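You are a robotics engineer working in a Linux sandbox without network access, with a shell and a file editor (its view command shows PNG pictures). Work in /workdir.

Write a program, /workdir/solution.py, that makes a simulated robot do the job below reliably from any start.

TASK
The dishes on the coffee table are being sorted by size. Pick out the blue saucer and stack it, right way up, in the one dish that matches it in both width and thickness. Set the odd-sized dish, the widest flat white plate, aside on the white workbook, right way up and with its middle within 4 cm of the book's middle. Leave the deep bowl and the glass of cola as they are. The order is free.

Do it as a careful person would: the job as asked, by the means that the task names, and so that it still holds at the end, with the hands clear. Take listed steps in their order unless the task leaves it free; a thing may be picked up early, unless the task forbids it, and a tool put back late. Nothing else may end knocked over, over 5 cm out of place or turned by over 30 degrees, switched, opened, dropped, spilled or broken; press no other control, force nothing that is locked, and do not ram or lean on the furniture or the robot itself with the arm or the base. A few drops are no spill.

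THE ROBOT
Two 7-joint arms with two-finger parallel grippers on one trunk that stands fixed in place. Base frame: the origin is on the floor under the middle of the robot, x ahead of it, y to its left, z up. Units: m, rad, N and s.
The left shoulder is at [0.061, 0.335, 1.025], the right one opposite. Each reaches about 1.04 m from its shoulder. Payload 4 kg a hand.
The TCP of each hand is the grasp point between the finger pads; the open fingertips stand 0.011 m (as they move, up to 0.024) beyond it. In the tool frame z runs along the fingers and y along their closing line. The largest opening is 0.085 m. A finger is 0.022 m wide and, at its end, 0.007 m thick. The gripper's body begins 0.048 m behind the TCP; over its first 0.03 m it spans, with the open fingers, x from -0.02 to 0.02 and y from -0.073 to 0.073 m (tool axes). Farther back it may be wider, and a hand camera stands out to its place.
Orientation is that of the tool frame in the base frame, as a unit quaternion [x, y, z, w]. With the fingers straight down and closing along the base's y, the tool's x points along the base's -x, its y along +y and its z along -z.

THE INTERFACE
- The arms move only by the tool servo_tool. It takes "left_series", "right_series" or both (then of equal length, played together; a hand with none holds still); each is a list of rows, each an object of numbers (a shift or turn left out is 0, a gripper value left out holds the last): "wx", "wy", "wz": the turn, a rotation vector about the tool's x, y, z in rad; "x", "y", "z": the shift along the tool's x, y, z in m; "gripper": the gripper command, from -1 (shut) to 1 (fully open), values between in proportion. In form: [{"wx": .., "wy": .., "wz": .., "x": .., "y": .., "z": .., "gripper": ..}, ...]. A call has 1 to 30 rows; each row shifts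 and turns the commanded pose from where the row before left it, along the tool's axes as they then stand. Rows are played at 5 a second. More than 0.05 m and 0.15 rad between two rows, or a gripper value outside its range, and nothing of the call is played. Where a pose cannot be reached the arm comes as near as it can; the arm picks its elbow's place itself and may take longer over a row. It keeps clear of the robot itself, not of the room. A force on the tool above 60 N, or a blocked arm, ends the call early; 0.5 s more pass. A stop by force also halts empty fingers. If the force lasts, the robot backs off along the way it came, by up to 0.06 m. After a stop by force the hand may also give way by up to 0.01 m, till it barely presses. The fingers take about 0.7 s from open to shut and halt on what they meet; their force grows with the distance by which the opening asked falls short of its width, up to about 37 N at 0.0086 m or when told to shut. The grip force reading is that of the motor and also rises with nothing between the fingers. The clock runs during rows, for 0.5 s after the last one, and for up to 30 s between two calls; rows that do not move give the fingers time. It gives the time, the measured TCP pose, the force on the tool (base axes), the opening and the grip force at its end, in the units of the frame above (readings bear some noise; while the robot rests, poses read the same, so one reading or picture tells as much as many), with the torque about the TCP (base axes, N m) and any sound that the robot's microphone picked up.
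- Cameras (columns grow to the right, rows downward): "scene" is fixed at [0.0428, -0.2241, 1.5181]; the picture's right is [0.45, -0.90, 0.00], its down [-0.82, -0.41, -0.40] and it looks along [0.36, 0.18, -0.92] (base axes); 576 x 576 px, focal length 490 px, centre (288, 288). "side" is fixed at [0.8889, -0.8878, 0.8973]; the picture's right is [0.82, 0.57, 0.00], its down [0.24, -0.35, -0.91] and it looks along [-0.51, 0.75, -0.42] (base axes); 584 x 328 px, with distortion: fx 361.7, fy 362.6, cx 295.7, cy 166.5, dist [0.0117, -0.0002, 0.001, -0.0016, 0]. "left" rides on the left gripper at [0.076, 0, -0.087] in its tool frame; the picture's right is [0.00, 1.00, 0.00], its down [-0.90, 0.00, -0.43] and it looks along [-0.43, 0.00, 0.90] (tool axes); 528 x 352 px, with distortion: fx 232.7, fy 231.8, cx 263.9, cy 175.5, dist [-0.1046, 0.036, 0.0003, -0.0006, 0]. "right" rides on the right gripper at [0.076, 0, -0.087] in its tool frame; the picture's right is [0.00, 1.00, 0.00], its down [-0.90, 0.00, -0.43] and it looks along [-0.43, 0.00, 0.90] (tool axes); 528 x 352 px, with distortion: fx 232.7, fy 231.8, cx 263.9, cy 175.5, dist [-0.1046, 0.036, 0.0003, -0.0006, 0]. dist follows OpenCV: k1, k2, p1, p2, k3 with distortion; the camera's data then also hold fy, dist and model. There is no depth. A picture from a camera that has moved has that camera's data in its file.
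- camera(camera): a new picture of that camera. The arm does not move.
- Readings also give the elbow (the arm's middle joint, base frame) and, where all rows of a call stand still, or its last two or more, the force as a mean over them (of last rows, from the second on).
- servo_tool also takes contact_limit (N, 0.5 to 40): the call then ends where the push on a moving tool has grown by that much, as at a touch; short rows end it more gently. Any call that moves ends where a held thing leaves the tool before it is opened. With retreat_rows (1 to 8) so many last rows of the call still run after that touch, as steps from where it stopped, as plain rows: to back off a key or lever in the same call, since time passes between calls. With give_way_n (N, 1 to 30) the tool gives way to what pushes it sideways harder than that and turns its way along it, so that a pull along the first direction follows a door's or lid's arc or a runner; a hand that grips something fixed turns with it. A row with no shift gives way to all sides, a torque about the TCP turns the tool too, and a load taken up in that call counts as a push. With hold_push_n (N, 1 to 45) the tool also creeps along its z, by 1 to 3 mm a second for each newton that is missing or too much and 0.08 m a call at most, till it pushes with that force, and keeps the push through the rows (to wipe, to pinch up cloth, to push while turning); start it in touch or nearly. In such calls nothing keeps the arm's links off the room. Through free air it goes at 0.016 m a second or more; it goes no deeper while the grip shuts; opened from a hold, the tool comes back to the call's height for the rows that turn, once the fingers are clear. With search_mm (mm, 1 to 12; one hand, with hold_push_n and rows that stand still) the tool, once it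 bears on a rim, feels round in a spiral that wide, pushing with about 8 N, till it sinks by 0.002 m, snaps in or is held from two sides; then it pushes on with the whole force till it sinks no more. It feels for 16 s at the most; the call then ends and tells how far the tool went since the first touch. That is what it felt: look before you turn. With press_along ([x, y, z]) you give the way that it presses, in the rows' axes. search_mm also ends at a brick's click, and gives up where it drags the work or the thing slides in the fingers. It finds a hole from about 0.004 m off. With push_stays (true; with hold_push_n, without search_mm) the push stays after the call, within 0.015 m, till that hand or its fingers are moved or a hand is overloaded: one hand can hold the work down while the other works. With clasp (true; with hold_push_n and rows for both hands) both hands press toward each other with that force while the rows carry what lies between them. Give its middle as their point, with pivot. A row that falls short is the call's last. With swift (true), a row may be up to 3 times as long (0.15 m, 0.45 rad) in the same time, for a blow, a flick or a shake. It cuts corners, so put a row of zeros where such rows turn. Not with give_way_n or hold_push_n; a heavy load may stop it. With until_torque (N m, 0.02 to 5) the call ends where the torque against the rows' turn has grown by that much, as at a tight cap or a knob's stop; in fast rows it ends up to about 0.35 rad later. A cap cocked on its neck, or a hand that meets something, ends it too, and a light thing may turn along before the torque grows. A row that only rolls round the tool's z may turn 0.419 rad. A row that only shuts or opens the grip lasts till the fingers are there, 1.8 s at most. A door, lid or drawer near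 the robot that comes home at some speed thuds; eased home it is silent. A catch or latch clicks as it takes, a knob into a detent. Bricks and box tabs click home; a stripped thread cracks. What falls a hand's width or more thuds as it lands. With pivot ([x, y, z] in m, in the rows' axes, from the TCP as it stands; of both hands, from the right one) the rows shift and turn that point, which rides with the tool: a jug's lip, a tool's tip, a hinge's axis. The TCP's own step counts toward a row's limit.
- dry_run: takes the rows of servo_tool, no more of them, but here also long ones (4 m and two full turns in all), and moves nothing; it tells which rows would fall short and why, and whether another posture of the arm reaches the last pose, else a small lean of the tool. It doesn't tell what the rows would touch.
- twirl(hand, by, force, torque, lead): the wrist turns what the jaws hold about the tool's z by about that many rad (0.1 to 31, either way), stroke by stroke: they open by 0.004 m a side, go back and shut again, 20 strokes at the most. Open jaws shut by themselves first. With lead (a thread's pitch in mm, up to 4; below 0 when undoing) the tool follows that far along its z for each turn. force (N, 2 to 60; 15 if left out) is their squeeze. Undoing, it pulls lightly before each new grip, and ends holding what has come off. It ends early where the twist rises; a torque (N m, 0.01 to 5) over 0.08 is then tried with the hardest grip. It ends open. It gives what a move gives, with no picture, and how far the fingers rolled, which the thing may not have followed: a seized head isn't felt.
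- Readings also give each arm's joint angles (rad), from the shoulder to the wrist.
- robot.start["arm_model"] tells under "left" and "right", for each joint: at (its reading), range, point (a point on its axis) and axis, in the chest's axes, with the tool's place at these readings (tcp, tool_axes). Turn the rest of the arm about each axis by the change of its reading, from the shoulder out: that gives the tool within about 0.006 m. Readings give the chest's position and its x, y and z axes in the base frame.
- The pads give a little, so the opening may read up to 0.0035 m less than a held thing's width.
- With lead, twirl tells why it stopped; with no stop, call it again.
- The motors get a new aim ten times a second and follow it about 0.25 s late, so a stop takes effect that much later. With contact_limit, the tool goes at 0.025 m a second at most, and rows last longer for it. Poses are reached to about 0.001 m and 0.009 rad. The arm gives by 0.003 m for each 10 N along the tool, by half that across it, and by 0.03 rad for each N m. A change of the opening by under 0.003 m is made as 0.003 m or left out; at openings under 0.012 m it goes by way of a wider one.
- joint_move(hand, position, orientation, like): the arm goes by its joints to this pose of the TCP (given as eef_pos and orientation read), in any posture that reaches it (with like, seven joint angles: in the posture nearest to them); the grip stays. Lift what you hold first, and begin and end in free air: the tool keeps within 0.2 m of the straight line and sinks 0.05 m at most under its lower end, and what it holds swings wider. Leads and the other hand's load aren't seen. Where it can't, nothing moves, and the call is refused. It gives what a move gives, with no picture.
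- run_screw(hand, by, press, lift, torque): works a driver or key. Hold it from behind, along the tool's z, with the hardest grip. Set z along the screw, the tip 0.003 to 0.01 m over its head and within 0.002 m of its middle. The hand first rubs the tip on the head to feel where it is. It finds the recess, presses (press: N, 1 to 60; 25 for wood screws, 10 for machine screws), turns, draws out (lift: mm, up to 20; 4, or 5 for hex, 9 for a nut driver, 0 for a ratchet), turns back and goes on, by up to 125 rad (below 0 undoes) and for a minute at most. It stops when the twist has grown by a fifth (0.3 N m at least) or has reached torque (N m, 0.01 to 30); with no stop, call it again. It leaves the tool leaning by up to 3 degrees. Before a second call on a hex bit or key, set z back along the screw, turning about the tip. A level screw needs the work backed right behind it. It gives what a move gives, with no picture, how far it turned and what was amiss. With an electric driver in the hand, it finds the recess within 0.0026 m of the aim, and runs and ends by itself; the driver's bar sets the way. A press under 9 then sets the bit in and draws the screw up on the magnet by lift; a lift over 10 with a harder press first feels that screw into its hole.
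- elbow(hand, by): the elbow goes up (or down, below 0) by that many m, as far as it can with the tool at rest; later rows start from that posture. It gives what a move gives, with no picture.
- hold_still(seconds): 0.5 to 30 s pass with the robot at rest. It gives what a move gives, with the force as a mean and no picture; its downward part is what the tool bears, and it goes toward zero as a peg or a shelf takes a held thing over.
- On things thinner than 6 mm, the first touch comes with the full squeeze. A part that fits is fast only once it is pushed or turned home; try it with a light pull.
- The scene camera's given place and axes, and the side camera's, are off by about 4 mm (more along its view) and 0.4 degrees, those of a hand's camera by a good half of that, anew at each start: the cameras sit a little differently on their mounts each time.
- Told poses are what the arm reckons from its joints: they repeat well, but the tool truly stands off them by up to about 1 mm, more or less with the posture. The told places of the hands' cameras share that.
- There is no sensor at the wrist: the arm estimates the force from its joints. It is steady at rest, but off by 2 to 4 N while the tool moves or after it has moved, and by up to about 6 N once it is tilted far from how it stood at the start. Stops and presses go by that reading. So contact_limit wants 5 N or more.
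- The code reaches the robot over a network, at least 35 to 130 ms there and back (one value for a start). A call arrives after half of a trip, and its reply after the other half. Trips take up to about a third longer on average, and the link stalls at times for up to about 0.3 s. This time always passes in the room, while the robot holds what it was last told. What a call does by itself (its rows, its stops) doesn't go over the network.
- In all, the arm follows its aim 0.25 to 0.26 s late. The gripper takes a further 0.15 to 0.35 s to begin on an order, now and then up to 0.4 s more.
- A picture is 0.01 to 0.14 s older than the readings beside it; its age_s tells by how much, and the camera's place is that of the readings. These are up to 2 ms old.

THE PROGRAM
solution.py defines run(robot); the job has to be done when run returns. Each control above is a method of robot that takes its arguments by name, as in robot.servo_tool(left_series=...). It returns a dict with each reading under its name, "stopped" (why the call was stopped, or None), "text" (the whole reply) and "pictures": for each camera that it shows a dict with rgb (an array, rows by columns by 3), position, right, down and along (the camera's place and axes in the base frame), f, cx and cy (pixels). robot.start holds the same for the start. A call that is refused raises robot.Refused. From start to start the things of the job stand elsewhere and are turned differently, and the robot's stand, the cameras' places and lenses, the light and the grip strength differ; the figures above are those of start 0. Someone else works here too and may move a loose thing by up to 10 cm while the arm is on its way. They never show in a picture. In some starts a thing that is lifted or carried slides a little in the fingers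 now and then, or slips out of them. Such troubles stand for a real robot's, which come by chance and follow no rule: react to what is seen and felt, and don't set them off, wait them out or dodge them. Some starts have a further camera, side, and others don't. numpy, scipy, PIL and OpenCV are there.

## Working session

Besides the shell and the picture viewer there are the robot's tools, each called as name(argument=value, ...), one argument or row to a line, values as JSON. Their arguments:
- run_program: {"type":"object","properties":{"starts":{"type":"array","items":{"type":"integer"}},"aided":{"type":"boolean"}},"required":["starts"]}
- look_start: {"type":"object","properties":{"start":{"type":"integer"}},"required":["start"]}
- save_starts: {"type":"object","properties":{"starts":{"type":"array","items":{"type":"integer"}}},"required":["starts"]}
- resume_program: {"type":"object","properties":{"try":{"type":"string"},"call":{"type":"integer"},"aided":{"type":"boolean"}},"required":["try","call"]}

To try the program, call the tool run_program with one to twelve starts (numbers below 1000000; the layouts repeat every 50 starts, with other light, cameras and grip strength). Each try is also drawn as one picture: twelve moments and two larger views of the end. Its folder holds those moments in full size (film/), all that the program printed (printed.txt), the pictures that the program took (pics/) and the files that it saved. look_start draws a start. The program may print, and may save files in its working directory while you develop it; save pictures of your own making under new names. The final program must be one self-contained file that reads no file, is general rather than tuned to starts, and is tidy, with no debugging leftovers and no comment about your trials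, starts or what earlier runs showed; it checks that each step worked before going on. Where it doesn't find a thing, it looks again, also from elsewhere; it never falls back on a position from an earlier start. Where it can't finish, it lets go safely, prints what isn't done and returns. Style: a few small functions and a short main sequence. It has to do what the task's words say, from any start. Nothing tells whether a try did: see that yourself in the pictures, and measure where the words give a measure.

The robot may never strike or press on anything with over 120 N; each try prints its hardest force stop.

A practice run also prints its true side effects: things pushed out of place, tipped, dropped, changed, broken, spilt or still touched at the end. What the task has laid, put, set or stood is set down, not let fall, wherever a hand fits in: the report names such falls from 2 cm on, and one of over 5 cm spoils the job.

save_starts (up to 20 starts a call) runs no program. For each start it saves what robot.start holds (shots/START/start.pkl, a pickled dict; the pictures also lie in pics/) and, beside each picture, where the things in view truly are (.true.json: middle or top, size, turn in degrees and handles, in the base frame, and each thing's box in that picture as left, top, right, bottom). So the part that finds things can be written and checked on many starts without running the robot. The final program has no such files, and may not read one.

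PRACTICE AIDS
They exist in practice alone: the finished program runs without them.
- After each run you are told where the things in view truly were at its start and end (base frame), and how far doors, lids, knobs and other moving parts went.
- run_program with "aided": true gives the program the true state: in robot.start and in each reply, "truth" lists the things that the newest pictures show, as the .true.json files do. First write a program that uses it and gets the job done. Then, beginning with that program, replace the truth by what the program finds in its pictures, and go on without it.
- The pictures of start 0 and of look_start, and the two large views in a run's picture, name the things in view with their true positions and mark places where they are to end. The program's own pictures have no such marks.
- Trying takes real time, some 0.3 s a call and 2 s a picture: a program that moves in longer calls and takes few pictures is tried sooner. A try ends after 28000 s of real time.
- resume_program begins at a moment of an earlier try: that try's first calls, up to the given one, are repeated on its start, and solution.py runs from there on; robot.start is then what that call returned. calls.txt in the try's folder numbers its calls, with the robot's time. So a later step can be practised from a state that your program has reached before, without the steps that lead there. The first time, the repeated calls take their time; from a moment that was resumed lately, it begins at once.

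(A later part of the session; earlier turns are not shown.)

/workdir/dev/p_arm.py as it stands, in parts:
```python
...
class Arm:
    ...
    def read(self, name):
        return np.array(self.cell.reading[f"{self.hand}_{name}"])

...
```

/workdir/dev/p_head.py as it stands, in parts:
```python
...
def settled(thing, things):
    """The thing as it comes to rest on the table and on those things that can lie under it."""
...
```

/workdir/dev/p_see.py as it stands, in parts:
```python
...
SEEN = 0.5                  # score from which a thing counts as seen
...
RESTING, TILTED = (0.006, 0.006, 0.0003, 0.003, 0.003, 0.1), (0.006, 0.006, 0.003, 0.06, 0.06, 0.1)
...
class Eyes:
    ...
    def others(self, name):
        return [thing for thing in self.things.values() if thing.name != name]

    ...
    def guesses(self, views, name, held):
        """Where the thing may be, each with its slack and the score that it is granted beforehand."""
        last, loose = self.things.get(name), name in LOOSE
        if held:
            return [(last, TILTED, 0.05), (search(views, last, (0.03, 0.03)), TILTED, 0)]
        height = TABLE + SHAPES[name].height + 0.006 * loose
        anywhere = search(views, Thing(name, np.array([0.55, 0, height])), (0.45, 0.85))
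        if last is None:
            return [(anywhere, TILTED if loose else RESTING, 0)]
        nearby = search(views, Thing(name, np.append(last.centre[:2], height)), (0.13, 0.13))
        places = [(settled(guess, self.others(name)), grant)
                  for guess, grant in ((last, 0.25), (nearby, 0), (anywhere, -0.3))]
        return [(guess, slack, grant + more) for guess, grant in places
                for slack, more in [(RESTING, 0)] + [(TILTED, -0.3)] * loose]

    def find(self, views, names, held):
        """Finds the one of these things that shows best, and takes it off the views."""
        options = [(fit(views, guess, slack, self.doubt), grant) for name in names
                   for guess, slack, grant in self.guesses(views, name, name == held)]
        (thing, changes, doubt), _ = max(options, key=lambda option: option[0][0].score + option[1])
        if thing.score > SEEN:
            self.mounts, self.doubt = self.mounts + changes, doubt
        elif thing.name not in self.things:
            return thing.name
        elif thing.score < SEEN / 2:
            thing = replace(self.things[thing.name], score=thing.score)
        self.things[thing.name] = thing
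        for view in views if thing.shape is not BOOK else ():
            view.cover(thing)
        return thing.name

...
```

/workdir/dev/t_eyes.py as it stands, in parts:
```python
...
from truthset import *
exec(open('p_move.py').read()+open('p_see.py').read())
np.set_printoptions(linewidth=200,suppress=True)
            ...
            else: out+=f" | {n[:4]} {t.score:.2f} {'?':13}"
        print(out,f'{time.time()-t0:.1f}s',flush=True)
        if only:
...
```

```bash
cd /workdir/dev; grep '!' /tmp/e1.txt /tmp/e2.txt | cut -c13- | grep -v 'start18\|start19' ; tail -3 /tmp/e1.txt
```

```text
009_start0   0 start | blue 2.82  3.3  0.0  0  | bowl 0.77  5.2 -0.0  0! | plat 1.28  3.9  0.0  0! | whit 1.49  5.9  0.1  0! | work 0.77  3.3 -0.0  0  1.6s
009_start0   1 surve | blue 2.97  2.5  0.0  0  | bowl 2.01  3.4  0.1  0  | plat 2.97  2.4  0.0  0  | whit 1.47  3.1 -0.0  0  | work 1.96  4.1  0.1  0! 2.2s
009_start0   2 stand | blue 2.76  3.2  0.0  0  | bowl 2.67  3.5 -0.1  0  | plat 2.55  3.3  0.0  0  | whit 2.54  3.3 -0.1  0  | work 0.39  6.2 -0.0  0! 2.2s
009_start0   3 lifte | blue 1.90  3.5  0.7  1! | bowl 2.14  3.6  0.1  0! | plat 1.26  2.8  0.0  0  | whit 2.37  3.6  0.1  0! | work 0.36  5.4  0.0  0! 2.1s
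009_start0   4 hover | blue 1.93  3.3  0.7  1  | bowl 1.69  3.1 -0.0  0  | plat 0.92  2.6  0.0  0  | whit 0.44  3.1  0.0  0  | work 0.41  4.6  0.0  0! 2.0s
009_start0   5 surve | blue 2.03  3.7  0.1  0! | bowl 2.73  3.2  0.0  0  | plat 3.00  2.8  0.0  0  | whit 0.09  3.1  0.0  0  | work 1.97  2.9  0.1  0  1.8s
009_start0   6 stand | blue 0.39  3.2  0.2  0  | bowl 1.86  3.0 -0.0  0  | plat 2.71  3.7  0.0  0! | whit 0.01  3.1  0.0  0  | work 2.47  3.1 -0.1  0  1.8s
009_start0   8 hover | blue 1.03  3.8  0.5  1! | bowl 1.06  3.2  0.0  0  | plat 1.63  4.5  0.6  0! | whit 0.00  3.1  0.0  0  | work 1.27  3.1  0.0  0  2.0s
009_start0   9 surve | blue 1.88  3.5  0.4  1! | bowl 2.74  3.1  0.0  0  | plat 1.23  2.9  0.0  0  | whit 0.08  3.1  0.0  0  | work 1.70  3.2  0.0  0  2.5s
010_start2   0 start | blue 2.23  1.3  5.7  2! | bowl 1.78  3.8 -0.0  0! | plat 1.42  0.7  5.7  2! | whit 1.89  1.7  0.1  0  | work 1.35  1.8 -0.0  0  1.6s
010_start2   1 surve | blue 2.94  2.9  0.0  0  | bowl 1.94  3.6 -0.0  0! | plat 2.97  3.1  0.0  0  | whit 0.98  0.9 -0.0  0  | work 1.82  3.8 -0.0  0! 2.1s
010_start2   7 lifte | blue 0.37  3.7  0.3  1! | bowl 1.84  1.1  0.0  0  | plat 2.15  1.0  0.8  0  | whit 0.03  1.9  0.0  0  | work 2.36  1.2  0.1  0  1.9s
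010_start2   8 hover | blue 0.04  3.7  0.3  1! | bowl 1.23  1.2  0.0  0  | plat 1.82  1.4  0.5  1  | whit 0.03  1.9  0.0  0  | work 1.15  0.5 -0.0  0  1.8s
010_start3   0 start | blue 1.68  1.4  0.0  0  | bowl 1.24  3.9  0.1  0! | plat 0.72  3.0  0.0  0  | whit 1.00  9.4 -0.0  0! | work 1.02  8.6 -0.0  0! 1.6s
010_start4   1 surve | blue 3.00  1.2  0.0  0  | bowl 1.38  4.5  0.0  0! | plat 2.79  1.0  0.0  0  | whit 1.10  2.1  0.0  0  | work 1.71  1.7  0.0  0  2.0s
010_start5   0 start | blue 3.00  0.9  0.0  0  | bowl 1.10  3.9 -0.1  0! | plat 2.12  0.4  0.0  0  | whit 1.68  2.1 -0.0  0  | work 1.49  1.0  0.0  0  1.6s
010_start6   0 start | blue 3.00  2.6  0.0  0  | bowl 1.14  5.6 -0.0  0! | plat 2.04  2.7  0.0  0  | whit 2.00  2.8  0.1  0  | work 1.25  4.2  0.1  0! 1.5s
010_start7   0 start | blue 2.83  1.4  0.0  0  | bowl 1.12  6.9  0.0  0! | plat 1.16  1.7  0.0  0  | whit 1.53  1.3  0.0  0  | work 1.15  6.0  0.1  0! 1.5s
010_start8   0 start | blue 3.00  0.8  0.0  0  | bowl 1.24  2.8  0.1  0  | plat 2.06  1.4  0.0  0  | whit 1.71  0.5  0.0  0  | work 1.14  5.4  0.1  0! 1.5s
010_start8   4 hover | blue 1.97  3.1  3.4  1! | bowl 1.82  1.4 -0.0  0  | plat 0.86  1.0  0.0  0  | whit 0.36  0.8  0.0  0  | work 1.00  0.7  0.0  0  2.0s
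010_start9   0 start | blue 2.85  1.0  0.0  0  | bowl 1.06  6.7 -0.0  0! | plat 1.60  1.0  0.0  0  | whit 2.22  2.8  0.0  0  | work 0.98  2.7  0.1  0  1.5s
010_start9   4 hover | blue 1.44  1.5  5.5 -5! | bowl 1.94  2.1 -0.1  0  | plat 1.39  0.7  0.0  0  | whit 0.57  1.3 -0.0  0  | work 1.04  0.5 -0.0  0  1.7s
011_start11  0 start | blue 3.00  1.9  0.0  0  | bowl 1.36  3.0 -0.1  0  | plat 2.02  2.2  0.0  0  | whit 2.00  4.1  0.0  0! | work 1.35  0.4  0.0  0  1.3s
011_start11  1 surve | blue 3.00  2.2  0.3  0  | bowl 1.79  2.2  0.2  0  | plat 3.00  1.5  4.7  0! | whit 1.79  3.0 -0.1  0  | work 1.25  3.0  0.1  0  2.1s
011_start11  2 stand | blue 2.61  0.9  4.2  0! | bowl 2.91  2.1  0.0  0  | plat 2.64  1.3  0.0  0  | whit 2.47  1.6  0.0  0  | work 1.19  0.9  0.1  0  2.2s
011_start12  0 start | blue 1.52  2.3 -4.5  4! | bowl 1.28  1.4 -0.0  0  | plat 2.24  0.8  0.0  0  | whit 1.84  1.8  0.0  0  | work 1.19  1.0 -0.0  0  1.7s
011_start12  1 surve | blue 1.51  1.8 -3.0  3! | bowl 2.57  4.6  0.0  0! | plat 2.38  3.0  0.0  0  | whit 1.47  2.9  0.1  0  | work 1.58  3.4 -0.0  0  2.3s
011_start13  3 lifte | blue 1.23  2.6  0.4  0  | bowl 2.75  2.9 -0.1  0  | plat 1.50  2.8  0.0  0  | whit 2.02  2.3  0.2  0  | work 1.10  3.9 -0.0  0! 1.8s
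011_start13  4 hover | blue 1.35  2.4  3.7  2! | bowl 1.93  2.5  0.0  0  | plat 1.48  2.4  0.0  0  | whit 0.32  2.0  0.0  0  | work 1.12  3.1  0.0  0  1.9s
011_start14  0 start | blue 3.00  1.8  0.0  0  | bowl 1.24  9.6 -0.1  0! | plat 2.02  1.5  0.0  0  | whit 1.09  1.6  0.0  0  | work 1.00  0.5  0.0  0  1.3s
011_start14  1 surve | blue 2.91  3.1  4.1  0! | bowl 1.29  2.2  0.1  0  | plat 2.91  2.3  4.1  0! | whit 2.00  2.4  0.0  0  | work 1.60  1.2  0.2  0  2.1s
011_start14  2 stand | blue 2.77  2.0  0.0  0  | bowl 2.10  3.2  0.1  0  | plat 2.56  2.0  0.0  0  | whit 2.66  3.5  0.1  0! | work 1.33  2.8  0.0  0  2.0s
011_start15  0 start | blue 2.85  0.5  0.0  0  | bowl 1.03  3.5  0.1  0! | plat 2.41  0.9  0.0  0  | whit 2.25  0.7  0.1  0  | work 1.56  2.8  0.1  0  1.4s
011_start16  0 start | blue 2.97  1.4  0.0  0  | bowl 0.78 15.8 -0.0  0! | plat 2.04  2.4  0.0  0  | whit 1.02  1.5 -0.0  0  | work 0.94  3.3  0.1  0  1.5s
011_start17  0 start | blue 1.38  2.2  1.4  1  | bowl 1.96  1.4 -0.1  0  | plat 1.30  6.5 10.3  2! | whit 1.50  2.4  0.0  0  | work 1.07  7.7  0.0  0! 1.5s
011_start17  5 surve | blue 1.77  0.7  4.6  2! | bowl 2.07  0.1 -0.1  0  | plat 2.34  0.9  0.0  0  | whit 0.08  1.6 -0.1  0  | work 1.51  0.8  0.0  0  2.3s
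011_start17  7 lifte | blue 0.45  3.6  0.3  1! | bowl 1.39  1.2 -0.0  0  | plat 1.57  1.1 -0.3 -0  | whit 0.00  1.6 -0.1  0  | work 2.07  1.7 -0.0  0  2.3s
011_start17  8 hover | blue 0.42  4.1  0.4  1! | bowl 0.97  1.7 -0.0  0  | plat 1.51  2.6  0.1  0  | whit 0.00  1.6 -0.1  0  | work 1.04  1.1 -0.0  0  2.2s
011_start17  9 surve | blue 1.66  1.6  5.2  3! | bowl 2.12  1.3 -0.1  0  | plat 0.75  1.2  0.0  0  | whit 0.08  1.6 -0.1  0  | work 1.35  1.5  0.0  0  2.4s
011_start21  0 start | blue 1.22  1.1 -0.3  1  | bowl 0.55  2.2 -0.0  0  | plat --                | whit 1.65  1.5 -0.1  0  | work 1.04  3.8 -0.0  0! 1.4s
011_start21  1 surve | blue 1.92  0.7  1.1  3  | bowl 1.28  3.5  0.0  0! | plat 2.57  0.9  4.8  0! | whit 1.15  1.3  0.1  0  | work 1.19  3.6  0.1  0! 2.1s
011_start21  2 stand | blue 1.48  1.4  4.5  0! | bowl 2.04  0.3  0.1  0  | plat 2.60  1.5  0.0  0  | whit 2.48  1.4  0.2  0  | work 1.18  3.5 -0.0  0  2.0s
011_start21  3 lifte | blue 1.37  2.6  1.9  1  | bowl 1.66  1.1  0.0  0  | plat 1.59  2.2  0.0  0  | whit 2.25  2.2  0.1  0  | work 1.03  3.9  0.0  0! 1.9s
011_start21  4 hover | blue 1.95  1.4  1.4  0  | bowl 1.27  1.1  0.0  0  | plat 0.73  2.8  0.0  0  | whit 0.46  2.0 -0.0  0  | work 0.66  3.8 -0.0  0! 1.7s
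011_start21  8 hover | blue 0.97  2.8  0.4  1  | bowl 0.25  2.1 -0.0  0  | plat 1.36  3.6  0.5  0! | whit 0.02  2.1 -0.0  0  | work 1.17  2.4  0.0  0  1.8s
010_start9   7 lifte | blue 1.15  1.0 -0.0  0  | bowl 1.71  1.1  0.0  0  | plat 1.91  1.2  0.6  1  | whit 0.13  1.3 -0.0  0  | work 2.07  1.0 -0.0  0  1.9s
010_start9   8 hover | blue 1.16  0.6  0.0  0  | bowl 1.69  1.3 -0.0  0  | plat 1.53  1.3  0.6  1  | whit 0.15  1.3 -0.0  0  | work 1.26  1.0 -0.1  0  1.8s
010_start9   9 surve | blue 2.17  0.9 -0.0  0  | bowl 2.65  1.5 -0.0  0  | plat 0.66  0.9  0.0  0  | whit 0.12  1.3 -0.0  0  | work 1.75  1.0  0.0  0  2.1s
```

```bash
cd /workdir/dev; python - <<'EOF'
s=open('p_see.py').read()
s=s.replace("return [(anywhere, TILTED if loose else RESTING, 0)]","return [(settled(anywhere, self.others(name)), TILTED if loose else RESTING, 0)]")
s=s.replace('''        if thing.score > SEEN:
            self.mounts, self.doubt = self.mounts + changes, doubt
        elif thing.name not in self.things:
            return thing.name
        elif thing.score < SEEN / 2:
''','''        if thing.name not in self.things:
            if thing.score < SEEN:
                return thing.name
        elif thing.score > SEEN:
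            self.mounts, self.doubt = self.mounts + changes, doubt
        elif thing.score < SEEN / 2:
''')
open('p_see.py','w').write(s)
EOF
export OMP_NUM_THREADS=1 OPENBLAS_NUM_THREADS=1; (timeout 560 python t_eyes.py 009,010 > /tmp/e1.txt 2>&1 &) ; timeout 560 python t_eyes.py 011 > /tmp/e2.txt 2>&1;  grep '!\|--' /tmp/e1.txt /tmp/e2.txt | cut -c13- | grep -v 'start19\| 0 start'
```

```text
009_start0   1 surve | blue 3.00  3.2  0.0  0  | bowl 2.23  4.9  0.0  0! | plat 2.00  2.7  0.0  0  | whit 1.33  4.5  0.1  0! | work 1.10  2.3  0.0  0  2.1s
009_start0   3 lifte | blue 1.92  3.0  0.8  1  | bowl 2.09  2.6  0.0  0  | plat 1.27  2.1  0.0  0  | whit 2.30  3.2  0.1  0  | work 0.32  4.3  0.1  0! 1.9s
009_start0   4 hover | blue 1.95  2.6  0.6  1  | bowl 1.66  1.8 -0.0  0  | plat 0.93  2.0  0.0  0  | whit 0.46  2.4  0.0  0  | work 0.24  4.3  0.1  0! 1.8s
009_start0   6 stand | blue 0.39  2.6  0.3  1  | bowl 1.87  2.8 -0.0  0  | plat 2.71  3.6  0.0  0! | whit 0.00  2.4  0.0  0  | work 2.49  2.9 -0.0  0  1.8s
009_start0   8 hover | blue 1.03  3.9  0.5  1! | bowl 1.06  3.0  0.0  0  | plat 1.63  4.3  0.5  0! | whit 0.01  2.4  0.0  0  | work 1.25  2.9  0.0  0  1.9s
010_start2   1 surve | blue 3.00  2.3  0.0  0  | bowl 1.95  3.8  0.1  0! | plat 2.03  3.5  0.0  0  | whit 1.05  2.3  0.1  0  | work 1.76  1.9  0.0  0  2.3s
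010_start2   2 stand | blue 2.73  1.6  0.0  0  | bowl 2.00  4.0  0.2  0! | plat 1.91  2.0  0.0  0  | whit 0.86  6.1  0.1  0! | work 1.53  3.0 -0.0  0  2.2s
010_start3   2 stand | blue 2.53  1.4  0.0  0  | bowl 1.63  4.1 -0.1  0! | plat 2.30  1.5  0.0  0  | whit 2.68  2.3 -0.1  0  | work 0.58  3.2 -0.0  0  2.2s
010_start3   3 lifte | blue 1.54  3.1  0.4 -0  | bowl 1.77  4.9 -0.2  0! | plat 1.56  2.1  0.0  0  | whit 2.35  3.2  0.1  0  | work 0.75  4.1 -0.0  0! 1.8s
010_start3   4 hover | blue 1.74  2.7  1.3  1  | bowl 1.64  4.3 -0.0  0! | plat 0.78  2.6  0.0  0  | whit 0.42  2.1  0.0  0  | work 0.64  3.9 -0.0  0! 1.7s
010_start4   2 stand | blue 2.14  1.5  0.0  0  | bowl 1.58  5.4  0.2  0! | plat 1.34  4.6  0.0  0! | whit 1.06  7.4  0.1  0! | work 1.71  3.9  0.0  0! 1.9s
010_start5   2 stand | blue 2.74  1.3  0.0  0  | bowl 2.48  2.2  0.3  0  | plat 2.04  1.1  0.0  0  | whit 1.00  6.5 -0.0  0! | work 1.57  2.7  0.1  0  2.2s
010_start5   3 lifte | blue 1.84  2.1 -0.2  0  | bowl 2.65  2.1 -0.0  0  | plat 1.23  1.6  0.0  0  | whit 1.00  4.6  0.0  0! | work 1.82  0.8 -0.0  0  1.8s
010_start5   4 hover | blue 0.56  4.4 -1.7 -0! | bowl 1.95  2.0  0.0  0  | plat 1.93  1.4  0.0  0  | whit 0.50  2.2 -0.1  0  | work 1.82  1.3  0.0  0  1.9s
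010_start5   7 lifte | blue 0.49  4.1 -0.1  0! | bowl 1.95  2.1 -0.0  0  | plat 1.91  1.9  0.8 -0  | whit 0.09  2.2 -0.1  0  | work 2.12  0.9  0.0  0  2.1s
010_start6   1 surve | blue 3.00  3.1  0.0  0  | bowl 2.21  3.2 -0.0  0  | plat 2.01  3.6  0.0  0! | whit 1.29  2.4  0.1  0  | work 1.20  1.7  0.0  0  1.9s
010_start6   2 stand | blue 2.76  3.5  0.0  0! | bowl 1.31  8.4  0.1  0! | plat 1.92  5.5  0.0  0! | whit 1.07 12.7 -0.0  0! | work 0.95  3.6  0.1  0! 2.0s
010_start6   3 lifte | blue 1.72  4.0  0.5 -0! | bowl 2.70  4.9  0.3  0! | plat 1.18  3.8  0.0  0! | whit 1.04  7.5 -0.0  0! | work 1.52  1.0  0.1  0  1.7s
010_start6   4 hover | blue 1.16  5.1  0.3 -0! | bowl 1.79  4.4  0.0  0! | plat 2.00  3.1  0.0  0  | whit 0.40  4.1 -0.0  0! | work 1.64  1.3  0.1  0  1.7s
010_start6   5 surve | blue 1.71  2.3  0.7  1  | bowl 1.93  3.5 -0.1  0! | plat 3.00  2.6  0.0  0  | whit 0.09  4.9 -0.0  0! | work 1.92  1.9  0.0  0  2.0s
010_start6   6 stand | blue 0.37  2.5  0.3  1  | bowl 1.79  2.2  0.1  0  | plat 2.69  1.3  0.0  0  | whit 0.00  4.9 -0.0  0! | work 2.64  0.9 -0.1  0  2.0s
010_start6   7 lifte | blue 0.33  2.8  0.4  1  | bowl 1.79  2.1 -0.0  0  | plat 2.15  1.6 -0.4  1  | whit 0.00  4.9 -0.0  0! | work 2.25  1.1 -0.1  0  1.9s
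010_start6   8 hover | blue 1.00  1.3  0.6  1  | bowl 1.47  2.1 -0.0  0  | plat 1.37  1.0 -0.4  1  | whit 0.03  4.9 -0.0  0! | work 1.19  1.0  0.0  0  1.8s
010_start6   9 surve | blue 1.00  2.0  0.6  1  | bowl 1.11  1.9 -0.1  0  | plat 1.70  2.2  0.1  0  | whit 0.03  4.9 -0.0  0! | work 2.18  1.6  0.1  0  2.1s
010_start7   1 surve | blue 2.72  1.5  0.0  0  | bowl 2.03  2.0  0.1  0  | plat 1.10  1.0  0.0  0  | whit 1.07  2.3  0.1  0  | work 1.33  4.6  0.1  0! 2.1s
010_start7   2 stand | blue 2.50  3.7  0.0  0! | bowl 2.04  3.2 -0.2  0  | plat 2.37  3.5  0.0  0  | whit 1.07  1.7  0.0  0  | work 1.06  2.7 -0.0  0  2.2s
010_start7   7 lifte | blue 0.85  4.2  0.7  0! | bowl 1.96  3.3 -0.0  0  | plat 1.98  3.7  0.8  0! | whit 0.08  2.6 -0.0  0  | work 2.02  3.0  0.2  0  1.6s
010_start7   8 hover | blue 0.71  3.8  0.8  1! | bowl 1.92  2.8  0.0  0  | plat 1.41  2.9  1.4  1  | whit 0.08  2.6 -0.0  0  | work 1.16  3.8 -0.0  0! 1.8s
010_start7   9 surve | blue 1.47  2.9  2.4  1  | bowl 2.89  3.9 -0.2  0! | plat 1.14  4.2 -0.1  0! | whit 0.08  2.6 -0.0  0  | work 1.58  4.3 -0.1  0! 2.2s
010_start8   2 stand | blue 2.75  2.5  0.0  0  | bowl 2.76  3.9 -0.1  0! | plat 2.48  2.3  0.0  0  | whit 1.80  2.8  0.1  0  | work 0.96  3.9 -0.0  0! 2.0s
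010_start8   4 hover | blue 1.96  1.7  3.4  1! | bowl 1.80  2.0 -0.0  0  | plat 0.86  1.2  0.0  0  | whit 0.40  1.3  0.0  0  | work 1.00  1.4 -0.0  0  1.8s
010_start9   1 surve | blue 3.00  0.8  0.0  0  | bowl 2.73  4.0  0.1  0! | plat 1.79  0.8  0.0  0  | whit 0.89  2.2  0.1  0  | work 1.73  3.0  0.1  0  2.2s
010_start9   4 hover | blue 1.29  1.7  5.8 -5! | bowl 1.89  2.2 -0.2  0  | plat 1.42  1.1  0.0  0  | whit 0.54  1.5 -0.0  0  | work 1.04  0.5 -0.0  0  1.5s
011_start10  2 stand | blue 2.77  2.6  0.0  0  | bowl 2.16  4.6 -0.0  0! | plat 2.63  2.4  0.0  0  | whit 2.43  2.0  0.3  0  | work 1.24  3.8 -0.0  0! 2.3s
011_start11  1 surve | blue 3.00  2.1 -0.0  0  | bowl 2.50  2.7 -0.1  0  | plat 2.02  2.1 -4.4  1! | whit 1.83  3.7  0.1  0! | work 0.98  2.9 -0.0  0  2.2s
011_start11  2 stand | blue 2.82  4.4  0.0  0! | bowl 2.03  3.1 -0.0  0  | plat 2.64  2.2  0.0  0  | whit 1.57  1.9  0.0  0  | work 1.09  3.5  0.0  0  2.2s
011_start11  3 lifte | blue 2.05  4.0 -2.4  0! | bowl 2.33  4.3 -0.5  0! | plat 1.51  3.3  0.0  0  | whit 2.12  4.1 -0.2  0! | work 1.13  2.0 -0.0  0  1.9s
011_start11  4 hover | blue 2.05  4.1 -1.4  1! | bowl 1.90  3.5 -0.1  0  | plat 1.37  2.9  0.0  0  | whit 0.40  4.1 -0.2  0! | work 1.17  1.4  0.0  0  1.8s
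011_start11  5 surve | blue 2.00  3.5 -0.1  0  | bowl 2.88  3.6  0.1  0! | plat 3.00  3.7  0.0  0! | whit 0.08  3.3 -0.2  0  | work 1.65  2.8  0.1  0  2.0s
011_start11  6 stand | blue 1.00  4.0 -0.2  0! | bowl 1.97  3.5 -0.0  0! | plat 2.74  4.5  0.0  0! | whit 0.07  3.3 -0.2  0  | work 2.35  3.5 -0.0  0  2.0s
011_start11  7 lifte | blue 1.00  4.3 -0.2  0! | bowl 1.97  3.9  0.0  0! | plat 2.04  5.3  0.5  0! | whit 0.09  3.3 -0.2  0  | work 1.97  3.7  0.1  0! 1.8s
011_start11  8 hover | blue 1.00  4.2 -0.2  0! | bowl 1.97  3.8  0.0  0! | plat 1.67  4.7  0.9  1! | whit 0.06  3.3 -0.2  0  | work 1.03  5.7  0.0  0! 2.0s
011_start11  9 surve | blue 2.00  3.9 -0.2  0! | bowl 2.86  4.7 -0.1  0! | plat 1.35  5.2 -0.0  0! | whit 0.13  3.3 -0.2  0  | work 1.61  5.2 -0.0  0! 2.5s
011_start12  2 stand | blue 1.33  2.9  0.0  0  | bowl 1.85  3.8 -0.1  0! | plat 1.56  3.3  0.0  0  | whit 1.36  1.5  0.0  0  | work 0.87  6.6  0.0  0! 1.6s
011_start12  3 lifte | blue 0.38  3.0  0.3  1  | bowl 2.18  4.1 -0.0  0! | plat 1.50  2.7  0.0  0  | whit 1.34  3.0  0.1  0  | work 0.74  2.8 -0.0  0  1.6s
011_start13  2 stand | blue 1.69  1.3  0.0  0  | bowl 2.59  4.1 -0.3  0! | plat 2.13  2.8  0.0  0  | whit 2.06  2.5  0.1  0  | work 1.10  4.8 -0.0  0! 2.2s
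011_start13  3 lifte | blue 1.17  2.7  0.0  0  | bowl 2.78  3.0 -0.1  0  | plat 1.45  2.3  0.0  0  | whit 2.01  2.3  0.1  0  | work 1.08  4.2 -0.1  0! 1.9s
011_start13  4 hover | blue 1.43  2.2  4.1  2! | bowl 1.88  3.6  0.0  0! | plat 1.49  3.0  0.0  0  | whit 0.31  1.5  0.0  0  | work 1.12  4.6  0.0  0! 2.2s
011_start14  1 surve | blue 3.00  2.0  0.0  0  | bowl 1.07  9.7 -0.1  0! | plat 1.94  2.2  0.0  0  | whit 1.12  1.7  0.0  0  | work 1.07  3.1 -0.0  0  2.1s
011_start14  2 stand | blue 2.77  1.3  0.0  0  | bowl 2.13  2.2 -0.0  0  | plat 2.64  1.0  0.0  0  | whit 2.66  2.4 -0.1  0  | work 1.11  3.6  0.0  0! 2.1s
011_start17  5 surve | blue 1.94  1.8  4.6  2! | bowl 1.86  0.6 -0.1  0  | plat 2.37  1.1  0.0  0  | whit 0.09  1.3 -0.1  0  | work 1.49  1.2 -0.0  0  1.9s
011_start17  7 lifte | blue 0.45  3.9  0.5  1! | bowl 1.34  1.4 -0.0  0  | plat 1.58  1.2 -0.3 -0  | whit 0.00  1.3 -0.1  0  | work 2.04  1.9  0.0  0  2.0s
011_start17  8 hover | blue 0.42  4.4  0.5  1! | bowl 0.92  1.7 -0.0  0  | plat 1.49  2.9  0.1  0  | whit 0.00  1.3 -0.1  0  | work 1.08  1.3  0.0  0  2.0s
011_start17  9 surve | blue 1.71  2.2  5.2  2! | bowl 2.00  0.7 -0.1  0  | plat 0.75  1.4  0.0  0  | whit 0.06  1.3 -0.1  0  | work 1.40  1.5  0.0  0  2.3s
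011_start18  1 surve | blue 3.00  3.3  0.0  0  | bowl 2.66  2.8  0.1  0  | plat 2.97  3.3  0.0  0  | whit 1.20  4.8  0.0  0! | work 1.72  3.4  0.0  0  2.3s
011_start18  2 stand | blue 2.79  3.2  0.0  0  | bowl 1.94  2.2 -0.1  0  | plat 2.66  3.1  0.0  0  | whit 2.03  2.7  0.1  0  | work 0.88  5.2  0.0  0! 2.2s
011_start18  3 lifte | blue 2.05  3.4  1.1  0  | bowl 1.86  2.3 -0.1  0  | plat 1.62  3.1  0.0  0  | whit 1.78  2.5  0.1  0  | work 0.69  5.1 -0.0  0! 1.9s
011_start18  4 hover | blue 1.33  3.0  2.5  1  | bowl 1.73  2.3 -0.0  0  | plat 0.74  3.2  0.0  0  | whit 0.30  2.9 -0.0  0  | work 0.97  4.7  0.0  0! 1.9s
011_start18  5 surve | blue 1.14  3.3 -0.0  0  | bowl 2.71  2.3 -0.1  0  | plat 3.00  3.2  0.0  0  | whit 0.03  2.9 -0.0  0  | work 1.50  3.7 -0.0  0! 2.0s
011_start18  6 stand | blue 1.00  3.1 -0.0  0  | bowl 1.92  2.2 -0.0  0  | plat 2.66  3.9  0.0  0! | whit 0.00  2.9 -0.0  0  | work 2.64  3.1 -0.1  0  2.1s
011_start18  7 lifte | blue 1.00  3.9 -0.0  0! | bowl 1.91  3.0 -0.0  0  | plat 2.05  3.9  0.5  0! | whit 0.00  2.9 -0.0  0  | work 2.22  3.5  0.1  0  1.8s
011_start18  8 hover | blue 1.00  4.1 -0.0  0! | bowl 1.90  2.7  0.0  0  | plat 1.22  3.2  1.4  1  | whit 0.00  2.9 -0.0  0  | work 1.22  3.2  0.1  0  2.2s
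011_start18  9 surve | blue 1.16  3.7 -0.0  0! | bowl 2.70  2.7 -0.1  0  | plat 1.55  3.6 -0.0  0! | whit 0.02  2.9 -0.0  0  | work 1.67  3.5 -0.0  0! 2.4s
011_start20  2 stand | blue 2.70  2.5  0.0  0  | bowl 2.76  3.7 -0.0  0! | plat 2.50  3.0  0.0  0  | whit 1.07  2.2  0.1  0  | work 1.12  2.2 -0.0  0  2.1s
011_start20  3 lifte | blue 2.03  3.1  1.0  0  | bowl 2.79  3.7 -0.0  0! | plat 1.54  2.7  0.0  0  | whit 1.20  3.1  0.0  0  | work 0.83  1.6  0.0  0  1.7s
011_start20  6 stand | blue 0.35  3.7  0.0  0! | bowl 1.59  2.5 -0.0  0  | plat 2.55  3.6  0.0  0! | whit 0.00  3.1  0.0  0  | work 2.45  2.5 -0.1  0  2.0s
011_start20  7 lifte | blue 0.27  4.4  0.0  0! | bowl 1.55  2.9 -0.0  0  | plat 1.89  3.5 -0.0 -0  | whit 0.01  3.1  0.0  0  | work 1.98  2.9  0.0  0  1.9s
011_start20  8 hover | blue 1.00  3.9  0.0  0! | bowl 1.59  3.0  0.0  0  | plat 1.63  3.6  1.6  1! | whit 0.02  3.1  0.0  0  | work 1.47  4.3  0.1  0! 2.0s
011_start20  9 surve | blue 1.22  3.3  0.0  0  | bowl 2.50  3.3 -0.0  0  | plat 1.51  4.3  0.0  0! | whit 0.05  3.1  0.0  0  | work 1.90  4.0  0.0  0! 2.4s
011_start21  1 surve | blue 1.84  0.5  0.0  0  | bowl 1.16  6.0  0.0  0! | plat 1.67  0.4  0.0  0  | whit 1.85  1.9 -0.1  0  | work 1.13  3.7 -0.1  0! 2.3s
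011_start21  2 stand | blue 1.75  1.4  0.0  0  | bowl 1.52  1.0 -0.1  0  | plat 2.48  1.7  0.0  0  | whit 1.77  0.2  0.1  0  | work 1.04  5.6  0.0  0! 2.3s
011_start21  3 lifte | blue 1.36  1.4  0.5  1  | bowl 1.54  1.7 -0.0  0  | plat 1.59  1.2  0.0  0  | whit 2.27  0.4  0.1  0  | work 1.03  5.2 -0.0  0! 1.4s
011_start21  4 hover | blue 1.92  0.9  0.7  0  | bowl 1.33  1.5  0.0  0  | plat 0.73  1.7  0.0  0  | whit 0.44  0.6 -0.1  0  | work 0.67  4.4 -0.0  0! 1.4s
011_start21  8 hover | blue 0.97  2.0  0.5  1  | bowl 0.25  3.5 -0.0  0! | plat 1.34  3.3  0.1  0  | whit 0.02  1.5 -0.1  0  | work 1.20  2.4  0.0  0  1.8s
```

```bash
cd /workdir/dev; python - <<'EOF'
s=open('p_see.py').read()
s=s.replace('''            self.mounts, self.doubt = self.mounts + changes, doubt
''','''            self.mounts += changes      # in place: the views share these rows
            self.doubt = doubt
''')
open('p_see.py','w').write(s)
EOF
export OMP_NUM_THREADS=1 OPENBLAS_NUM_THREADS=1; (timeout 560 python t_eyes.py 009,010 > /tmp/e1.txt 2>&1 &) ; timeout 560 python t_eyes.py 011 > /tmp/e2.txt 2>&1;  grep '!\|--' /tmp/e1.txt /tmp/e2.txt | cut -c13- | grep -v 'start19\| 0 start\|start18'
```

```text
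009_start0   1 surve | blue 3.00  3.2  0.0  0  | bowl 2.72  3.9 -0.0  0! | plat 3.00  3.3  0.0  0  | whit 2.04  4.0  0.0  0! | work 2.06  3.4 -0.0  0  2.1s
009_start0   2 stand | blue 2.76  3.7  0.0  0! | bowl 2.72  4.4 -0.0  0! | plat 2.57  3.8  0.0  0! | whit 2.54  4.0  0.1  0! | work 0.37  5.8 -0.0  0! 2.1s
009_start0   3 lifte | blue 1.90  4.3  0.4  1! | bowl 2.18  4.1 -0.0  0! | plat 1.22  3.4  0.0  0  | whit 2.35  3.8  0.1  0! | work 0.37  5.5 -0.0  0! 1.8s
009_start0   4 hover | blue 1.93  3.9  0.8  1! | bowl 1.75  4.1 -0.0  0! | plat 0.94  3.6  0.0  0! | whit 0.46  4.1  0.0  0! | work 0.39  5.2 -0.0  0! 1.9s
009_start0   5 surve | blue 1.97  4.2  0.3  1! | bowl 2.73  4.1 -0.0  0! | plat 3.00  3.8  0.0  0! | whit 0.07  4.1  0.0  0! | work 2.05  3.7  0.0  0! 2.1s
009_start0   6 stand | blue 0.39  2.7  0.4  1  | bowl 1.90  4.0  0.0  0! | plat 2.71  4.1  0.0  0! | whit 0.01  4.1  0.0  0! | work 2.47  3.7 -0.0  0! 2.0s
009_start0   7 lifte | blue 0.26  2.2  0.4  1  | bowl 1.90  4.0  0.0  0! | plat 1.37  2.2 -1.5  3  | whit 0.00  4.1  0.0  0! | work 2.14  3.8 -0.1  0! 1.9s
009_start0   8 hover | blue 1.03  4.2  0.5  1! | bowl 1.06  3.7  0.0  0! | plat 1.63  4.9  0.2  0! | whit 0.01  4.1  0.0  0! | work 1.29  3.7 -0.0  0! 1.8s
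009_start0   9 surve | blue 1.88  4.1  0.4  1! | bowl 2.74  3.9  0.0  0! | plat 1.24  3.4  0.0  0  | whit 0.07  4.1  0.0  0! | work 1.73  3.8  0.0  0! 2.1s
009_start1   8 hover | blue 0.89  1.9  0.2  0  | bowl 2.00  2.2 -0.1  0  | plat 1.28  2.6  1.1  1  | whit 0.13  1.9  0.0  0  | work 0.97  4.3  0.0  0! 1.9s
010_start5   7 lifte | blue 0.73  4.1 -1.1  8! | bowl 1.95  1.5 -0.0  0  | plat 1.90  1.5  1.1 -0  | whit 0.15  1.1 -0.1  0  | work 2.12  1.1  0.0  0  2.0s
010_start5   8 hover | blue 0.37  8.5  1.2  3! | bowl 1.95  1.5 -0.0  0  | plat 1.64  2.4  1.4  1  | whit 0.12  1.1 -0.1  0  | work 1.41  0.3 -0.1  0  2.0s
010_start7   7 lifte | blue 0.77  3.7  0.8  1! | bowl 1.97  2.6  0.0  0  | plat 1.93  3.6  0.9  0! | whit 0.07  2.2 -0.0  0  | work 2.02  2.8  0.2  0  1.8s
010_start7   8 hover | blue 0.79  3.7  0.9  1! | bowl 1.92  2.9 -0.0  0  | plat 1.40  2.9  1.5  1  | whit 0.08  2.2 -0.0  0  | work 1.16  4.0 -0.0  0! 1.9s
010_start7   9 surve | blue 1.44  2.6  2.6  1  | bowl 2.86  3.0 -0.1  0  | plat 1.18  3.9  0.0  0! | whit 0.09  2.2 -0.0  0  | work 1.56  3.9  0.0  0! 2.1s
010_start8   4 hover | blue 1.96  2.4  3.2  1! | bowl 1.80  0.5 -0.0  0  | plat 0.86  1.0  0.0  0  | whit 0.41  0.5  0.1  0  | work 1.00  1.1  0.0  0  1.7s
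010_start9   4 hover | blue 1.37  1.5  5.7 -5! | bowl 1.94  1.8 -0.0  0  | plat 1.39  1.0  0.0  0  | whit 0.55  1.3 -0.0  0  | work 1.01  1.7  0.0  0  1.9s
011_start11  7 lifte | blue 1.00  2.8  0.1  0  | bowl 1.97  3.0  0.0  0  | plat 2.04  4.2  0.6  0! | whit 0.08  2.1 -0.0  0  | work 1.96  2.7  0.0  0  1.8s
011_start11  8 hover | blue 1.00  2.9  0.0  0  | bowl 2.00  3.3 -0.0  0  | plat 1.74  3.8  1.1  1! | whit 0.08  2.1 -0.0  0  | work 1.05  4.9 -0.0  0! 1.8s
011_start11  9 surve | blue 2.00  3.2  0.0  0  | bowl 2.86  4.0 -0.1  0! | plat 1.42  4.4 -0.0  0! | whit 0.14  2.1 -0.0  0  | work 1.63  4.3 -0.0  0! 2.1s
011_start13  4 hover | blue 1.37  2.9  3.4  2! | bowl 1.90  2.0 -0.0  0  | plat 1.50  2.5  0.0  0  | whit 0.33  2.4  0.0  0  | work 1.12  2.9  0.0  0  2.0s
011_start13  9 surve | blue 1.34  0.7  0.0  0  | bowl 2.49  2.2 -0.0  0  | plat 1.30  3.7  0.0  0! | whit 0.06  2.4  0.0  0  | work 1.51  3.6  0.0  0! 2.0s
011_start14  8 hover | blue 0.49  4.0 -0.0  0! | bowl 1.42  2.4  0.0  0  | plat 1.29  1.9  1.5  0  | whit 0.04  1.8 -0.0  0  | work 1.27  2.2  0.0  0  2.0s
011_start17  8 hover | blue 0.42  4.0  0.6  1! | bowl 0.88  2.2 -0.0  0  | plat 1.45  3.2  0.3  0  | whit 0.00  0.9 -0.0  0  | work 1.08  1.9  0.0  0  1.8s
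011_start17  9 surve | blue 1.77  2.4  5.4  2! | bowl 1.94  0.4 -0.1  0  | plat 0.75  1.5  0.0  0  | whit 0.04  0.9 -0.0  0  | work 1.33  1.5  0.0  0  2.2s
011_start20  7 lifte | blue 0.27  3.9  0.2  0! | bowl 1.55  3.0  0.0  0  | plat 1.90  3.3  0.1 -0  | whit 0.01  2.3  0.0  0  | work 2.02  2.7  0.0  0  1.9s
011_start20  8 hover | blue 1.00  3.7  0.1  0! | bowl 1.59  3.1  0.0  0  | plat 1.70  3.4  1.9  1  | whit 0.02  2.3  0.0  0  | work 1.44  4.1  0.0  0! 2.0s
011_start20  9 surve | blue 1.22  2.9  0.0  0  | bowl 2.60  2.5 -0.0  0  | plat 1.51  3.9  0.0  0! | whit 0.02  2.3  0.0  0  | work 1.93  3.4  0.0  0  2.2s
```

```bash
cd /workdir/dev; sed -e 's/e=np.linalg.norm(d\[:2\]); out+=.*/out+=f" | {n[:4]} {t.score:.2f} {d[0]:4.1f} {d[1]:4.1f} {d[2]:4.1f}"/' -e "s/print(out,f'{time.time()-t0:.1f}s',flush=True)/print(out,flush=True) if k in (2,4,6) else 0\n        if k==6: print((E.mounts*[1e3,1e3,1e3,1e3,1e3,1e3,1]).round(1).tolist()); break/" t_eyes.py > t_eyes2.py; export OMP_NUM_THREADS=1 OPENBLAS_NUM_THREADS=1; (timeout 560 python t_eyes2.py 009,010 > /tmp/e1.txt 2>&1 &) ; timeout 560 python t_eyes2.py 011 > /tmp/e2.txt 2>&1; cat /tmp/e1.txt /tmp/e2.txt | grep -v '^\[' | grep ' 2 st\| 6 st' | cut -c5-; cat /tmp/e1.txt | grep '^\['
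```

```text
start0   2 stand | blue 2.76  3.7  0.3  0.0 | bowl 2.72  4.3  0.7 -0.0 | plat 2.57  3.7  0.4  0.0 | whit 2.54  3.8  1.4  0.1 | work 0.37  5.6 -1.6 -0.0
start0   6 stand | blue 0.39  2.5  1.0  0.4 | bowl 1.90  4.0 -0.1  0.0 | plat 2.71  4.1 -0.3  0.0 | whit 0.01  3.9  1.3  0.0 | work 2.47  3.7 -0.1 -0.0
start1   2 stand | blue 2.79  1.1 -0.2  0.0 | bowl 2.97  1.0  0.8 -0.1 | plat 2.64  0.9 -0.2  0.0 | whit 2.32  1.0  0.4  0.1 | work 1.19  1.3 -0.0  0.0
start1   6 stand | blue 0.98  1.0  1.0  0.3 | bowl 2.00  1.7  0.9 -0.1 | plat 2.71  2.1  0.2  0.0 | whit 0.19  1.8  0.4  0.0 | work 1.94  2.5  0.4 -0.0
start2   2 stand | blue 2.70  0.2  0.3  0.0 | bowl 2.61  0.4  0.0 -0.0 | plat 2.35  0.4  0.2  0.0 | whit 0.93  1.2  0.4  0.1 | work 1.62  0.5 -0.1  0.0
start2   6 stand | blue 0.35 -0.4 -1.5  0.4 | bowl 1.88  0.0 -0.3 -0.0 | plat 2.69  0.7 -0.4  0.0 | whit 0.02  0.8  0.3  0.1 | work 2.68  0.9 -0.3  0.1
start3   2 stand | blue 2.59  0.7  0.6  0.0 | bowl 1.90  1.5  1.7 -0.0 | plat 2.53  0.7  1.0  0.0 | whit 2.61  0.7  1.5  0.1 | work 0.57  1.6 -0.7 -0.0
start3   6 stand | blue 0.17  1.3  0.5  0.1 | bowl 1.78  2.1  1.2 -0.0 | plat 2.69  1.8  0.8  0.0 | whit 0.02  1.4  0.4 -0.0 | work 2.31  2.2  0.6 -0.0
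start4   2 stand | blue 2.18  0.1  0.8  0.0 | bowl 2.03  0.4  0.1 -0.2 | plat 1.94 -0.1  0.7  0.0 | whit 1.85  0.0  0.7  0.1 | work 1.74  0.3  0.1 -0.0
start4   6 stand | blue 0.20 -0.6  0.0  0.3 | bowl 1.49  0.3 -0.3 -0.0 | plat 2.64 -0.2 -0.6  0.0 | whit 0.01 -0.3 -0.1 -0.1 | work 2.30  0.7 -0.1  0.1
start5   2 stand | blue 2.77  0.3 -0.7  0.0 | bowl 2.95  0.9 -0.5  0.0 | plat 2.26  0.3 -0.6  0.0 | whit 1.00  1.0 -0.4  0.0 | work 1.82 -0.4 -1.1  0.0
start5   6 stand | blue 0.51  2.4  1.6 -0.1 | bowl 1.94  1.3 -1.0 -0.0 | plat 2.63  1.2 -1.2  0.0 | whit 0.09  0.3 -1.1 -0.1 | work 2.53  0.5 -0.9 -0.0
start6   2 stand | blue 2.73  1.2  2.3  0.0 | bowl 2.79  1.2  3.2  0.1 | plat 2.44  1.2  2.1  0.0 | whit 1.28 -0.3  2.4  0.1 | work 1.64  2.2  1.3  0.0
start6   6 stand | blue 0.37  1.0  2.7  0.0 | bowl 1.79  0.7  2.5 -0.0 | plat 2.71  0.9  1.3  0.0 | whit 0.00  0.6  3.4 -0.0 | work 2.64  1.5  0.8 -0.1
start7   2 stand | blue 2.45  2.2  0.2  0.0 | bowl 2.93  1.9  0.7  0.0 | plat 2.37  2.1  0.3  0.0 | whit 2.00  1.4 -0.2  0.1 | work 1.19  2.4  0.8  0.0
start7   6 stand | blue 0.91  2.4 -0.7  0.7 | bowl 1.88  2.7 -0.8 -0.0 | plat 2.65  3.1 -1.1  0.0 | whit 0.05  2.2  0.4 -0.0 | work 2.32  3.1  0.0  0.0
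start8   2 stand | blue 2.75  0.7  0.9  0.0 | bowl 2.83  1.2  0.8  0.0 | plat 2.59  0.9  0.8  0.0 | whit 2.03  1.3  1.1  0.1 | work 0.95 -0.1 -0.7  0.0
start8   6 stand | blue 1.00  0.1 -0.8  0.1 | bowl 1.68  1.2  0.9 -0.0 | plat 2.69  1.7  0.7  0.0 | whit 0.06  0.4  0.3  0.1 | work 2.35  0.8  0.6 -0.1
start9   2 stand | blue 2.62  0.9 -0.1  0.0 | bowl 2.98  0.9  2.0 -0.1 | plat 2.50  1.1  0.4  0.0 | whit 2.52  0.5  1.5  0.0 | work 1.04  1.0 -0.1 -0.0
start9   6 stand | blue 1.13  0.2  0.6 -0.0 | bowl 1.72  1.1  1.3 -0.0 | plat 2.55  1.4  0.7  0.0 | whit 0.10  1.0  0.7 -0.0 | work 2.15  1.4  0.3 -0.1
start10  2 stand | blue 2.77  0.6  1.0  0.0 | bowl 2.26  0.6  1.0  0.0 | plat 2.66  0.6  0.9  0.0 | whit 2.59  0.3  0.9  0.2 | work 1.24  0.6  0.1  0.1
start11  2 stand | blue 2.82  1.7 -0.1  0.0 | bowl 2.88  1.9  0.4 -0.0 | plat 2.64  1.7 -0.0  0.0 | whit 2.47  2.0  0.4  0.1 | work 1.20  1.8 -0.5 -0.0
start11  6 stand | blue 1.00  2.3  0.1  0.1 | bowl 1.97  2.9  0.2  0.0 | plat 2.74  3.3  0.2  0.0 | whit 0.08  1.8 -1.0 -0.0 | work 2.35  2.6  0.5 -0.0
start12  2 stand | blue 1.10  1.8  0.2  0.0 | bowl 2.80  2.3  2.4  0.0 | plat 2.25  2.3  0.9  0.0 | whit 2.37  2.1  2.4  0.0 | work 0.97  3.4 -0.2 -0.0
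start12  6 stand | blue 0.33  2.3  0.5  0.0 | bowl 1.47  2.1  1.4 -0.0 | plat 2.10  2.5  0.4  0.0 | whit 0.00  3.0  0.8  0.0 | work 2.59  3.0 -0.0 -0.0
start13  2 stand | blue 1.74  2.2 -0.7  0.0 | bowl 2.85  2.0  1.7 -0.1 | plat 2.32  2.5  0.6  0.0 | whit 2.06  2.1  1.1  0.1 | work 1.12  2.5  1.3 -0.0
start13  6 stand | blue 1.06  1.8  0.9  0.3 | bowl 1.64  2.1  1.2 -0.1 | plat 2.34  3.1  0.3  0.0 | whit 0.04  2.4 -0.3  0.0 | work 2.25  3.1  0.9 -0.1
start14  2 stand | blue 2.77  1.8  0.4  0.0 | bowl 2.20  2.0  0.4 -0.1 | plat 2.64  1.8  0.4  0.0 | whit 2.66  2.1  0.7  0.1 | work 1.33  1.5  0.1  0.0
start14  6 stand | blue 1.13  2.3  1.6  0.1 | bowl 1.54  2.0  0.4 -0.0 | plat 2.54  2.3  0.6  0.0 | whit 0.06  1.7  0.4 -0.0 | work 2.66  1.7  0.3 -0.1
start15  2 stand | blue 2.67 -0.5  0.1  0.0 | bowl 2.97 -0.2  0.6 -0.0 | plat 2.40 -0.3  0.0  0.0 | whit 2.26 -0.3  0.3  0.1 | work 1.05  0.2 -0.9  0.0
start15  6 stand | blue 1.06  0.2  1.5  0.1 | bowl 1.66  0.9  0.5 -0.1 | plat 2.46  1.0 -0.4  0.0 | whit 0.04 -0.2 -1.1  0.1 | work 2.39  0.8 -0.4 -0.0
start16  2 stand | blue 2.74 -0.3  0.1  0.0 | bowl 2.37 -0.4  0.6  0.0 | plat 2.66 -0.2  0.1  0.0 | whit 3.00 -0.6  0.2  0.0 | work 0.85  1.0 -1.2  0.0
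start16  6 stand | blue 0.27 -0.6 -0.2  0.2 | bowl 1.80 -0.2 -0.4  0.0 | plat 2.69  0.3 -1.2  0.0 | whit 0.01 -0.8 -0.9 -0.1 | work 2.79  0.6 -1.2  0.0
start17  2 stand | blue 2.40  0.2  0.1  0.0 | bowl 1.76  0.0  0.6 -0.1 | plat 2.23  0.7  0.6  0.0 | whit 2.54  0.6  0.0  0.2 | work 0.92  1.2 -1.1 -0.1
start17  6 stand | blue 0.47  1.3 -2.2  0.3 | bowl 1.32  0.3 -1.1 -0.0 | plat 2.23  0.9 -1.6  0.0 | whit 0.00  0.4 -0.8 -0.0 | work 2.49  1.0 -1.8 -0.0
start18  2 stand | blue 2.77  3.3  0.9  0.0 | bowl 2.06  2.6  0.6  0.0 | plat 2.66  3.5  0.9  0.0 | whit 1.95  3.1 -0.8  0.2 | work 0.87  4.0 -0.2 -0.0
start18  6 stand | blue 1.00  3.6 -1.3 -0.0 | bowl 1.91  3.3 -0.3 -0.0 | plat 2.66  4.0 -0.6  0.0 | whit 0.00  3.4  0.2 -0.0 | work 2.64  3.8 -0.3 -0.1
start19  2 stand | blue 2.79  0.9 -0.0  0.0 | bowl 1.93  1.5 -1.1  0.2 | plat 2.66  1.0 -0.5  0.0 | whit 1.50  1.5 -1.2  0.2 | work 0.72 -0.6 -2.6 -0.0
start20  2 stand | blue 2.73  2.2  0.8  0.0 | bowl 2.92  2.6  1.0  0.0 | plat 2.55  2.4  0.5  0.0 | whit 1.25  2.4  0.7  0.1 | work 1.11  2.2 -0.2 -0.0
start20  6 stand | blue 0.35  3.0  0.4  0.1 | bowl 1.53  2.7  0.7 -0.0 | plat 2.56  3.3 -0.0  0.0 | whit 0.00  2.3  0.4  0.0 | work 2.45  2.6 -0.0 -0.1
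start21  2 stand | blue 1.79  0.8 -1.1  0.0 | bowl 2.22  0.4  0.0 -0.0 | plat 2.60  1.0 -0.7  0.0 | whit 2.54  0.5 -0.1  0.0 | work 1.18  1.8 -1.2 -0.0
start21  6 stand | blue 0.21 -0.5  0.3  0.0 | bowl 1.26  0.5 -0.8 -0.0 | plat 2.30  1.1 -1.4  0.0 | whit 0.02  1.3 -0.8 -0.1 | work 2.05  2.4 -1.8 -0.0
[[-1.9, 3.7, -6.0, -3.8, 2.8, 1.4, -0.0], [0.5, -0.5, 2.5, 0.5, -0.5, -1.0, -0.1], [1.5, 1.4, -0.5, -2.4, -1.4, -0.1, -0.1]]
[[-2.1, -2.1, -0.3, -1.2, 2.3, -4.9, 0.0], [0.4, -1.1, 1.0, -1.6, -0.7, 1.1, -0.1], [2.4, -0.2, 1.8, -5.7, -1.0, 0.8, -0.1]]
[[-0.7, 0.2, 4.8, -1.6, 3.7, -0.4, -0.2], [1.3, -1.7, 3.7, 1.0, 3.9, 5.1, 0.1], [-1.7, 1.0, 1.5, 2.4, 0.3, -3.7, -0.2]]
[[-2.6, -0.6, -0.5, 5.5, -4.5, -1.7, -0.1], [0.1, -1.0, -0.7, -6.4, -1.3, -1.7, -0.1], [-0.8, -0.9, 6.9, -0.0, -1.4, 0.9, -0.1]]
[[-1.7, -1.3, -4.0, -2.4, -2.8, -3.3, 0.1], [1.8, -0.6, 1.0, -2.2, 0.2, -3.1, -0.0], [1.3, -2.5, 0.5, -1.1, 4.1, -3.3, -0.2]]
[[-3.0, 1.0, 2.1, -1.2, -1.4, -1.7, 0.2], [1.6, -0.4, -2.8, -2.5, -2.0, 1.3, -0.0], [-0.5, 2.6, 2.3, -1.8, 2.7, -1.4, -0.2]]
[[-3.0, 1.1, 1.9, -4.3, 0.1, -2.8, 0.0], [1.2, -1.3, -3.8, 1.0, -1.5, 1.9, 0.1], [1.0, -0.1, 0.6, 3.2, 4.2, 1.1, -0.0]]
[[-1.2, -0.1, -5.1, -6.9, 1.5, 0.6, -0.0], [0.9, -1.3, 0.6, 0.4, -2.4, 2.8, -0.2], [0.9, 1.1, 3.6, -3.0, 0.8, 1.6, -0.2]]
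[[-0.5, -0.7, 2.7, -5.5, 1.6, -11.5, -0.1], [-0.1, -0.3, 1.8, -2.2, -3.7, -0.3, 0.1], [0.4, -1.3, 2.7, -0.8, -0.8, -0.8, -0.1]]
[[-3.5, -2.5, 0.4, -8.6, -2.1, -1.1, 0.1], [0.1, -0.7, 2.0, -3.3, -0.4, 4.5, 0.1], [-1.0, -0.3, -0.4, -3.4, -0.7, 4.4, 0.1]]
```

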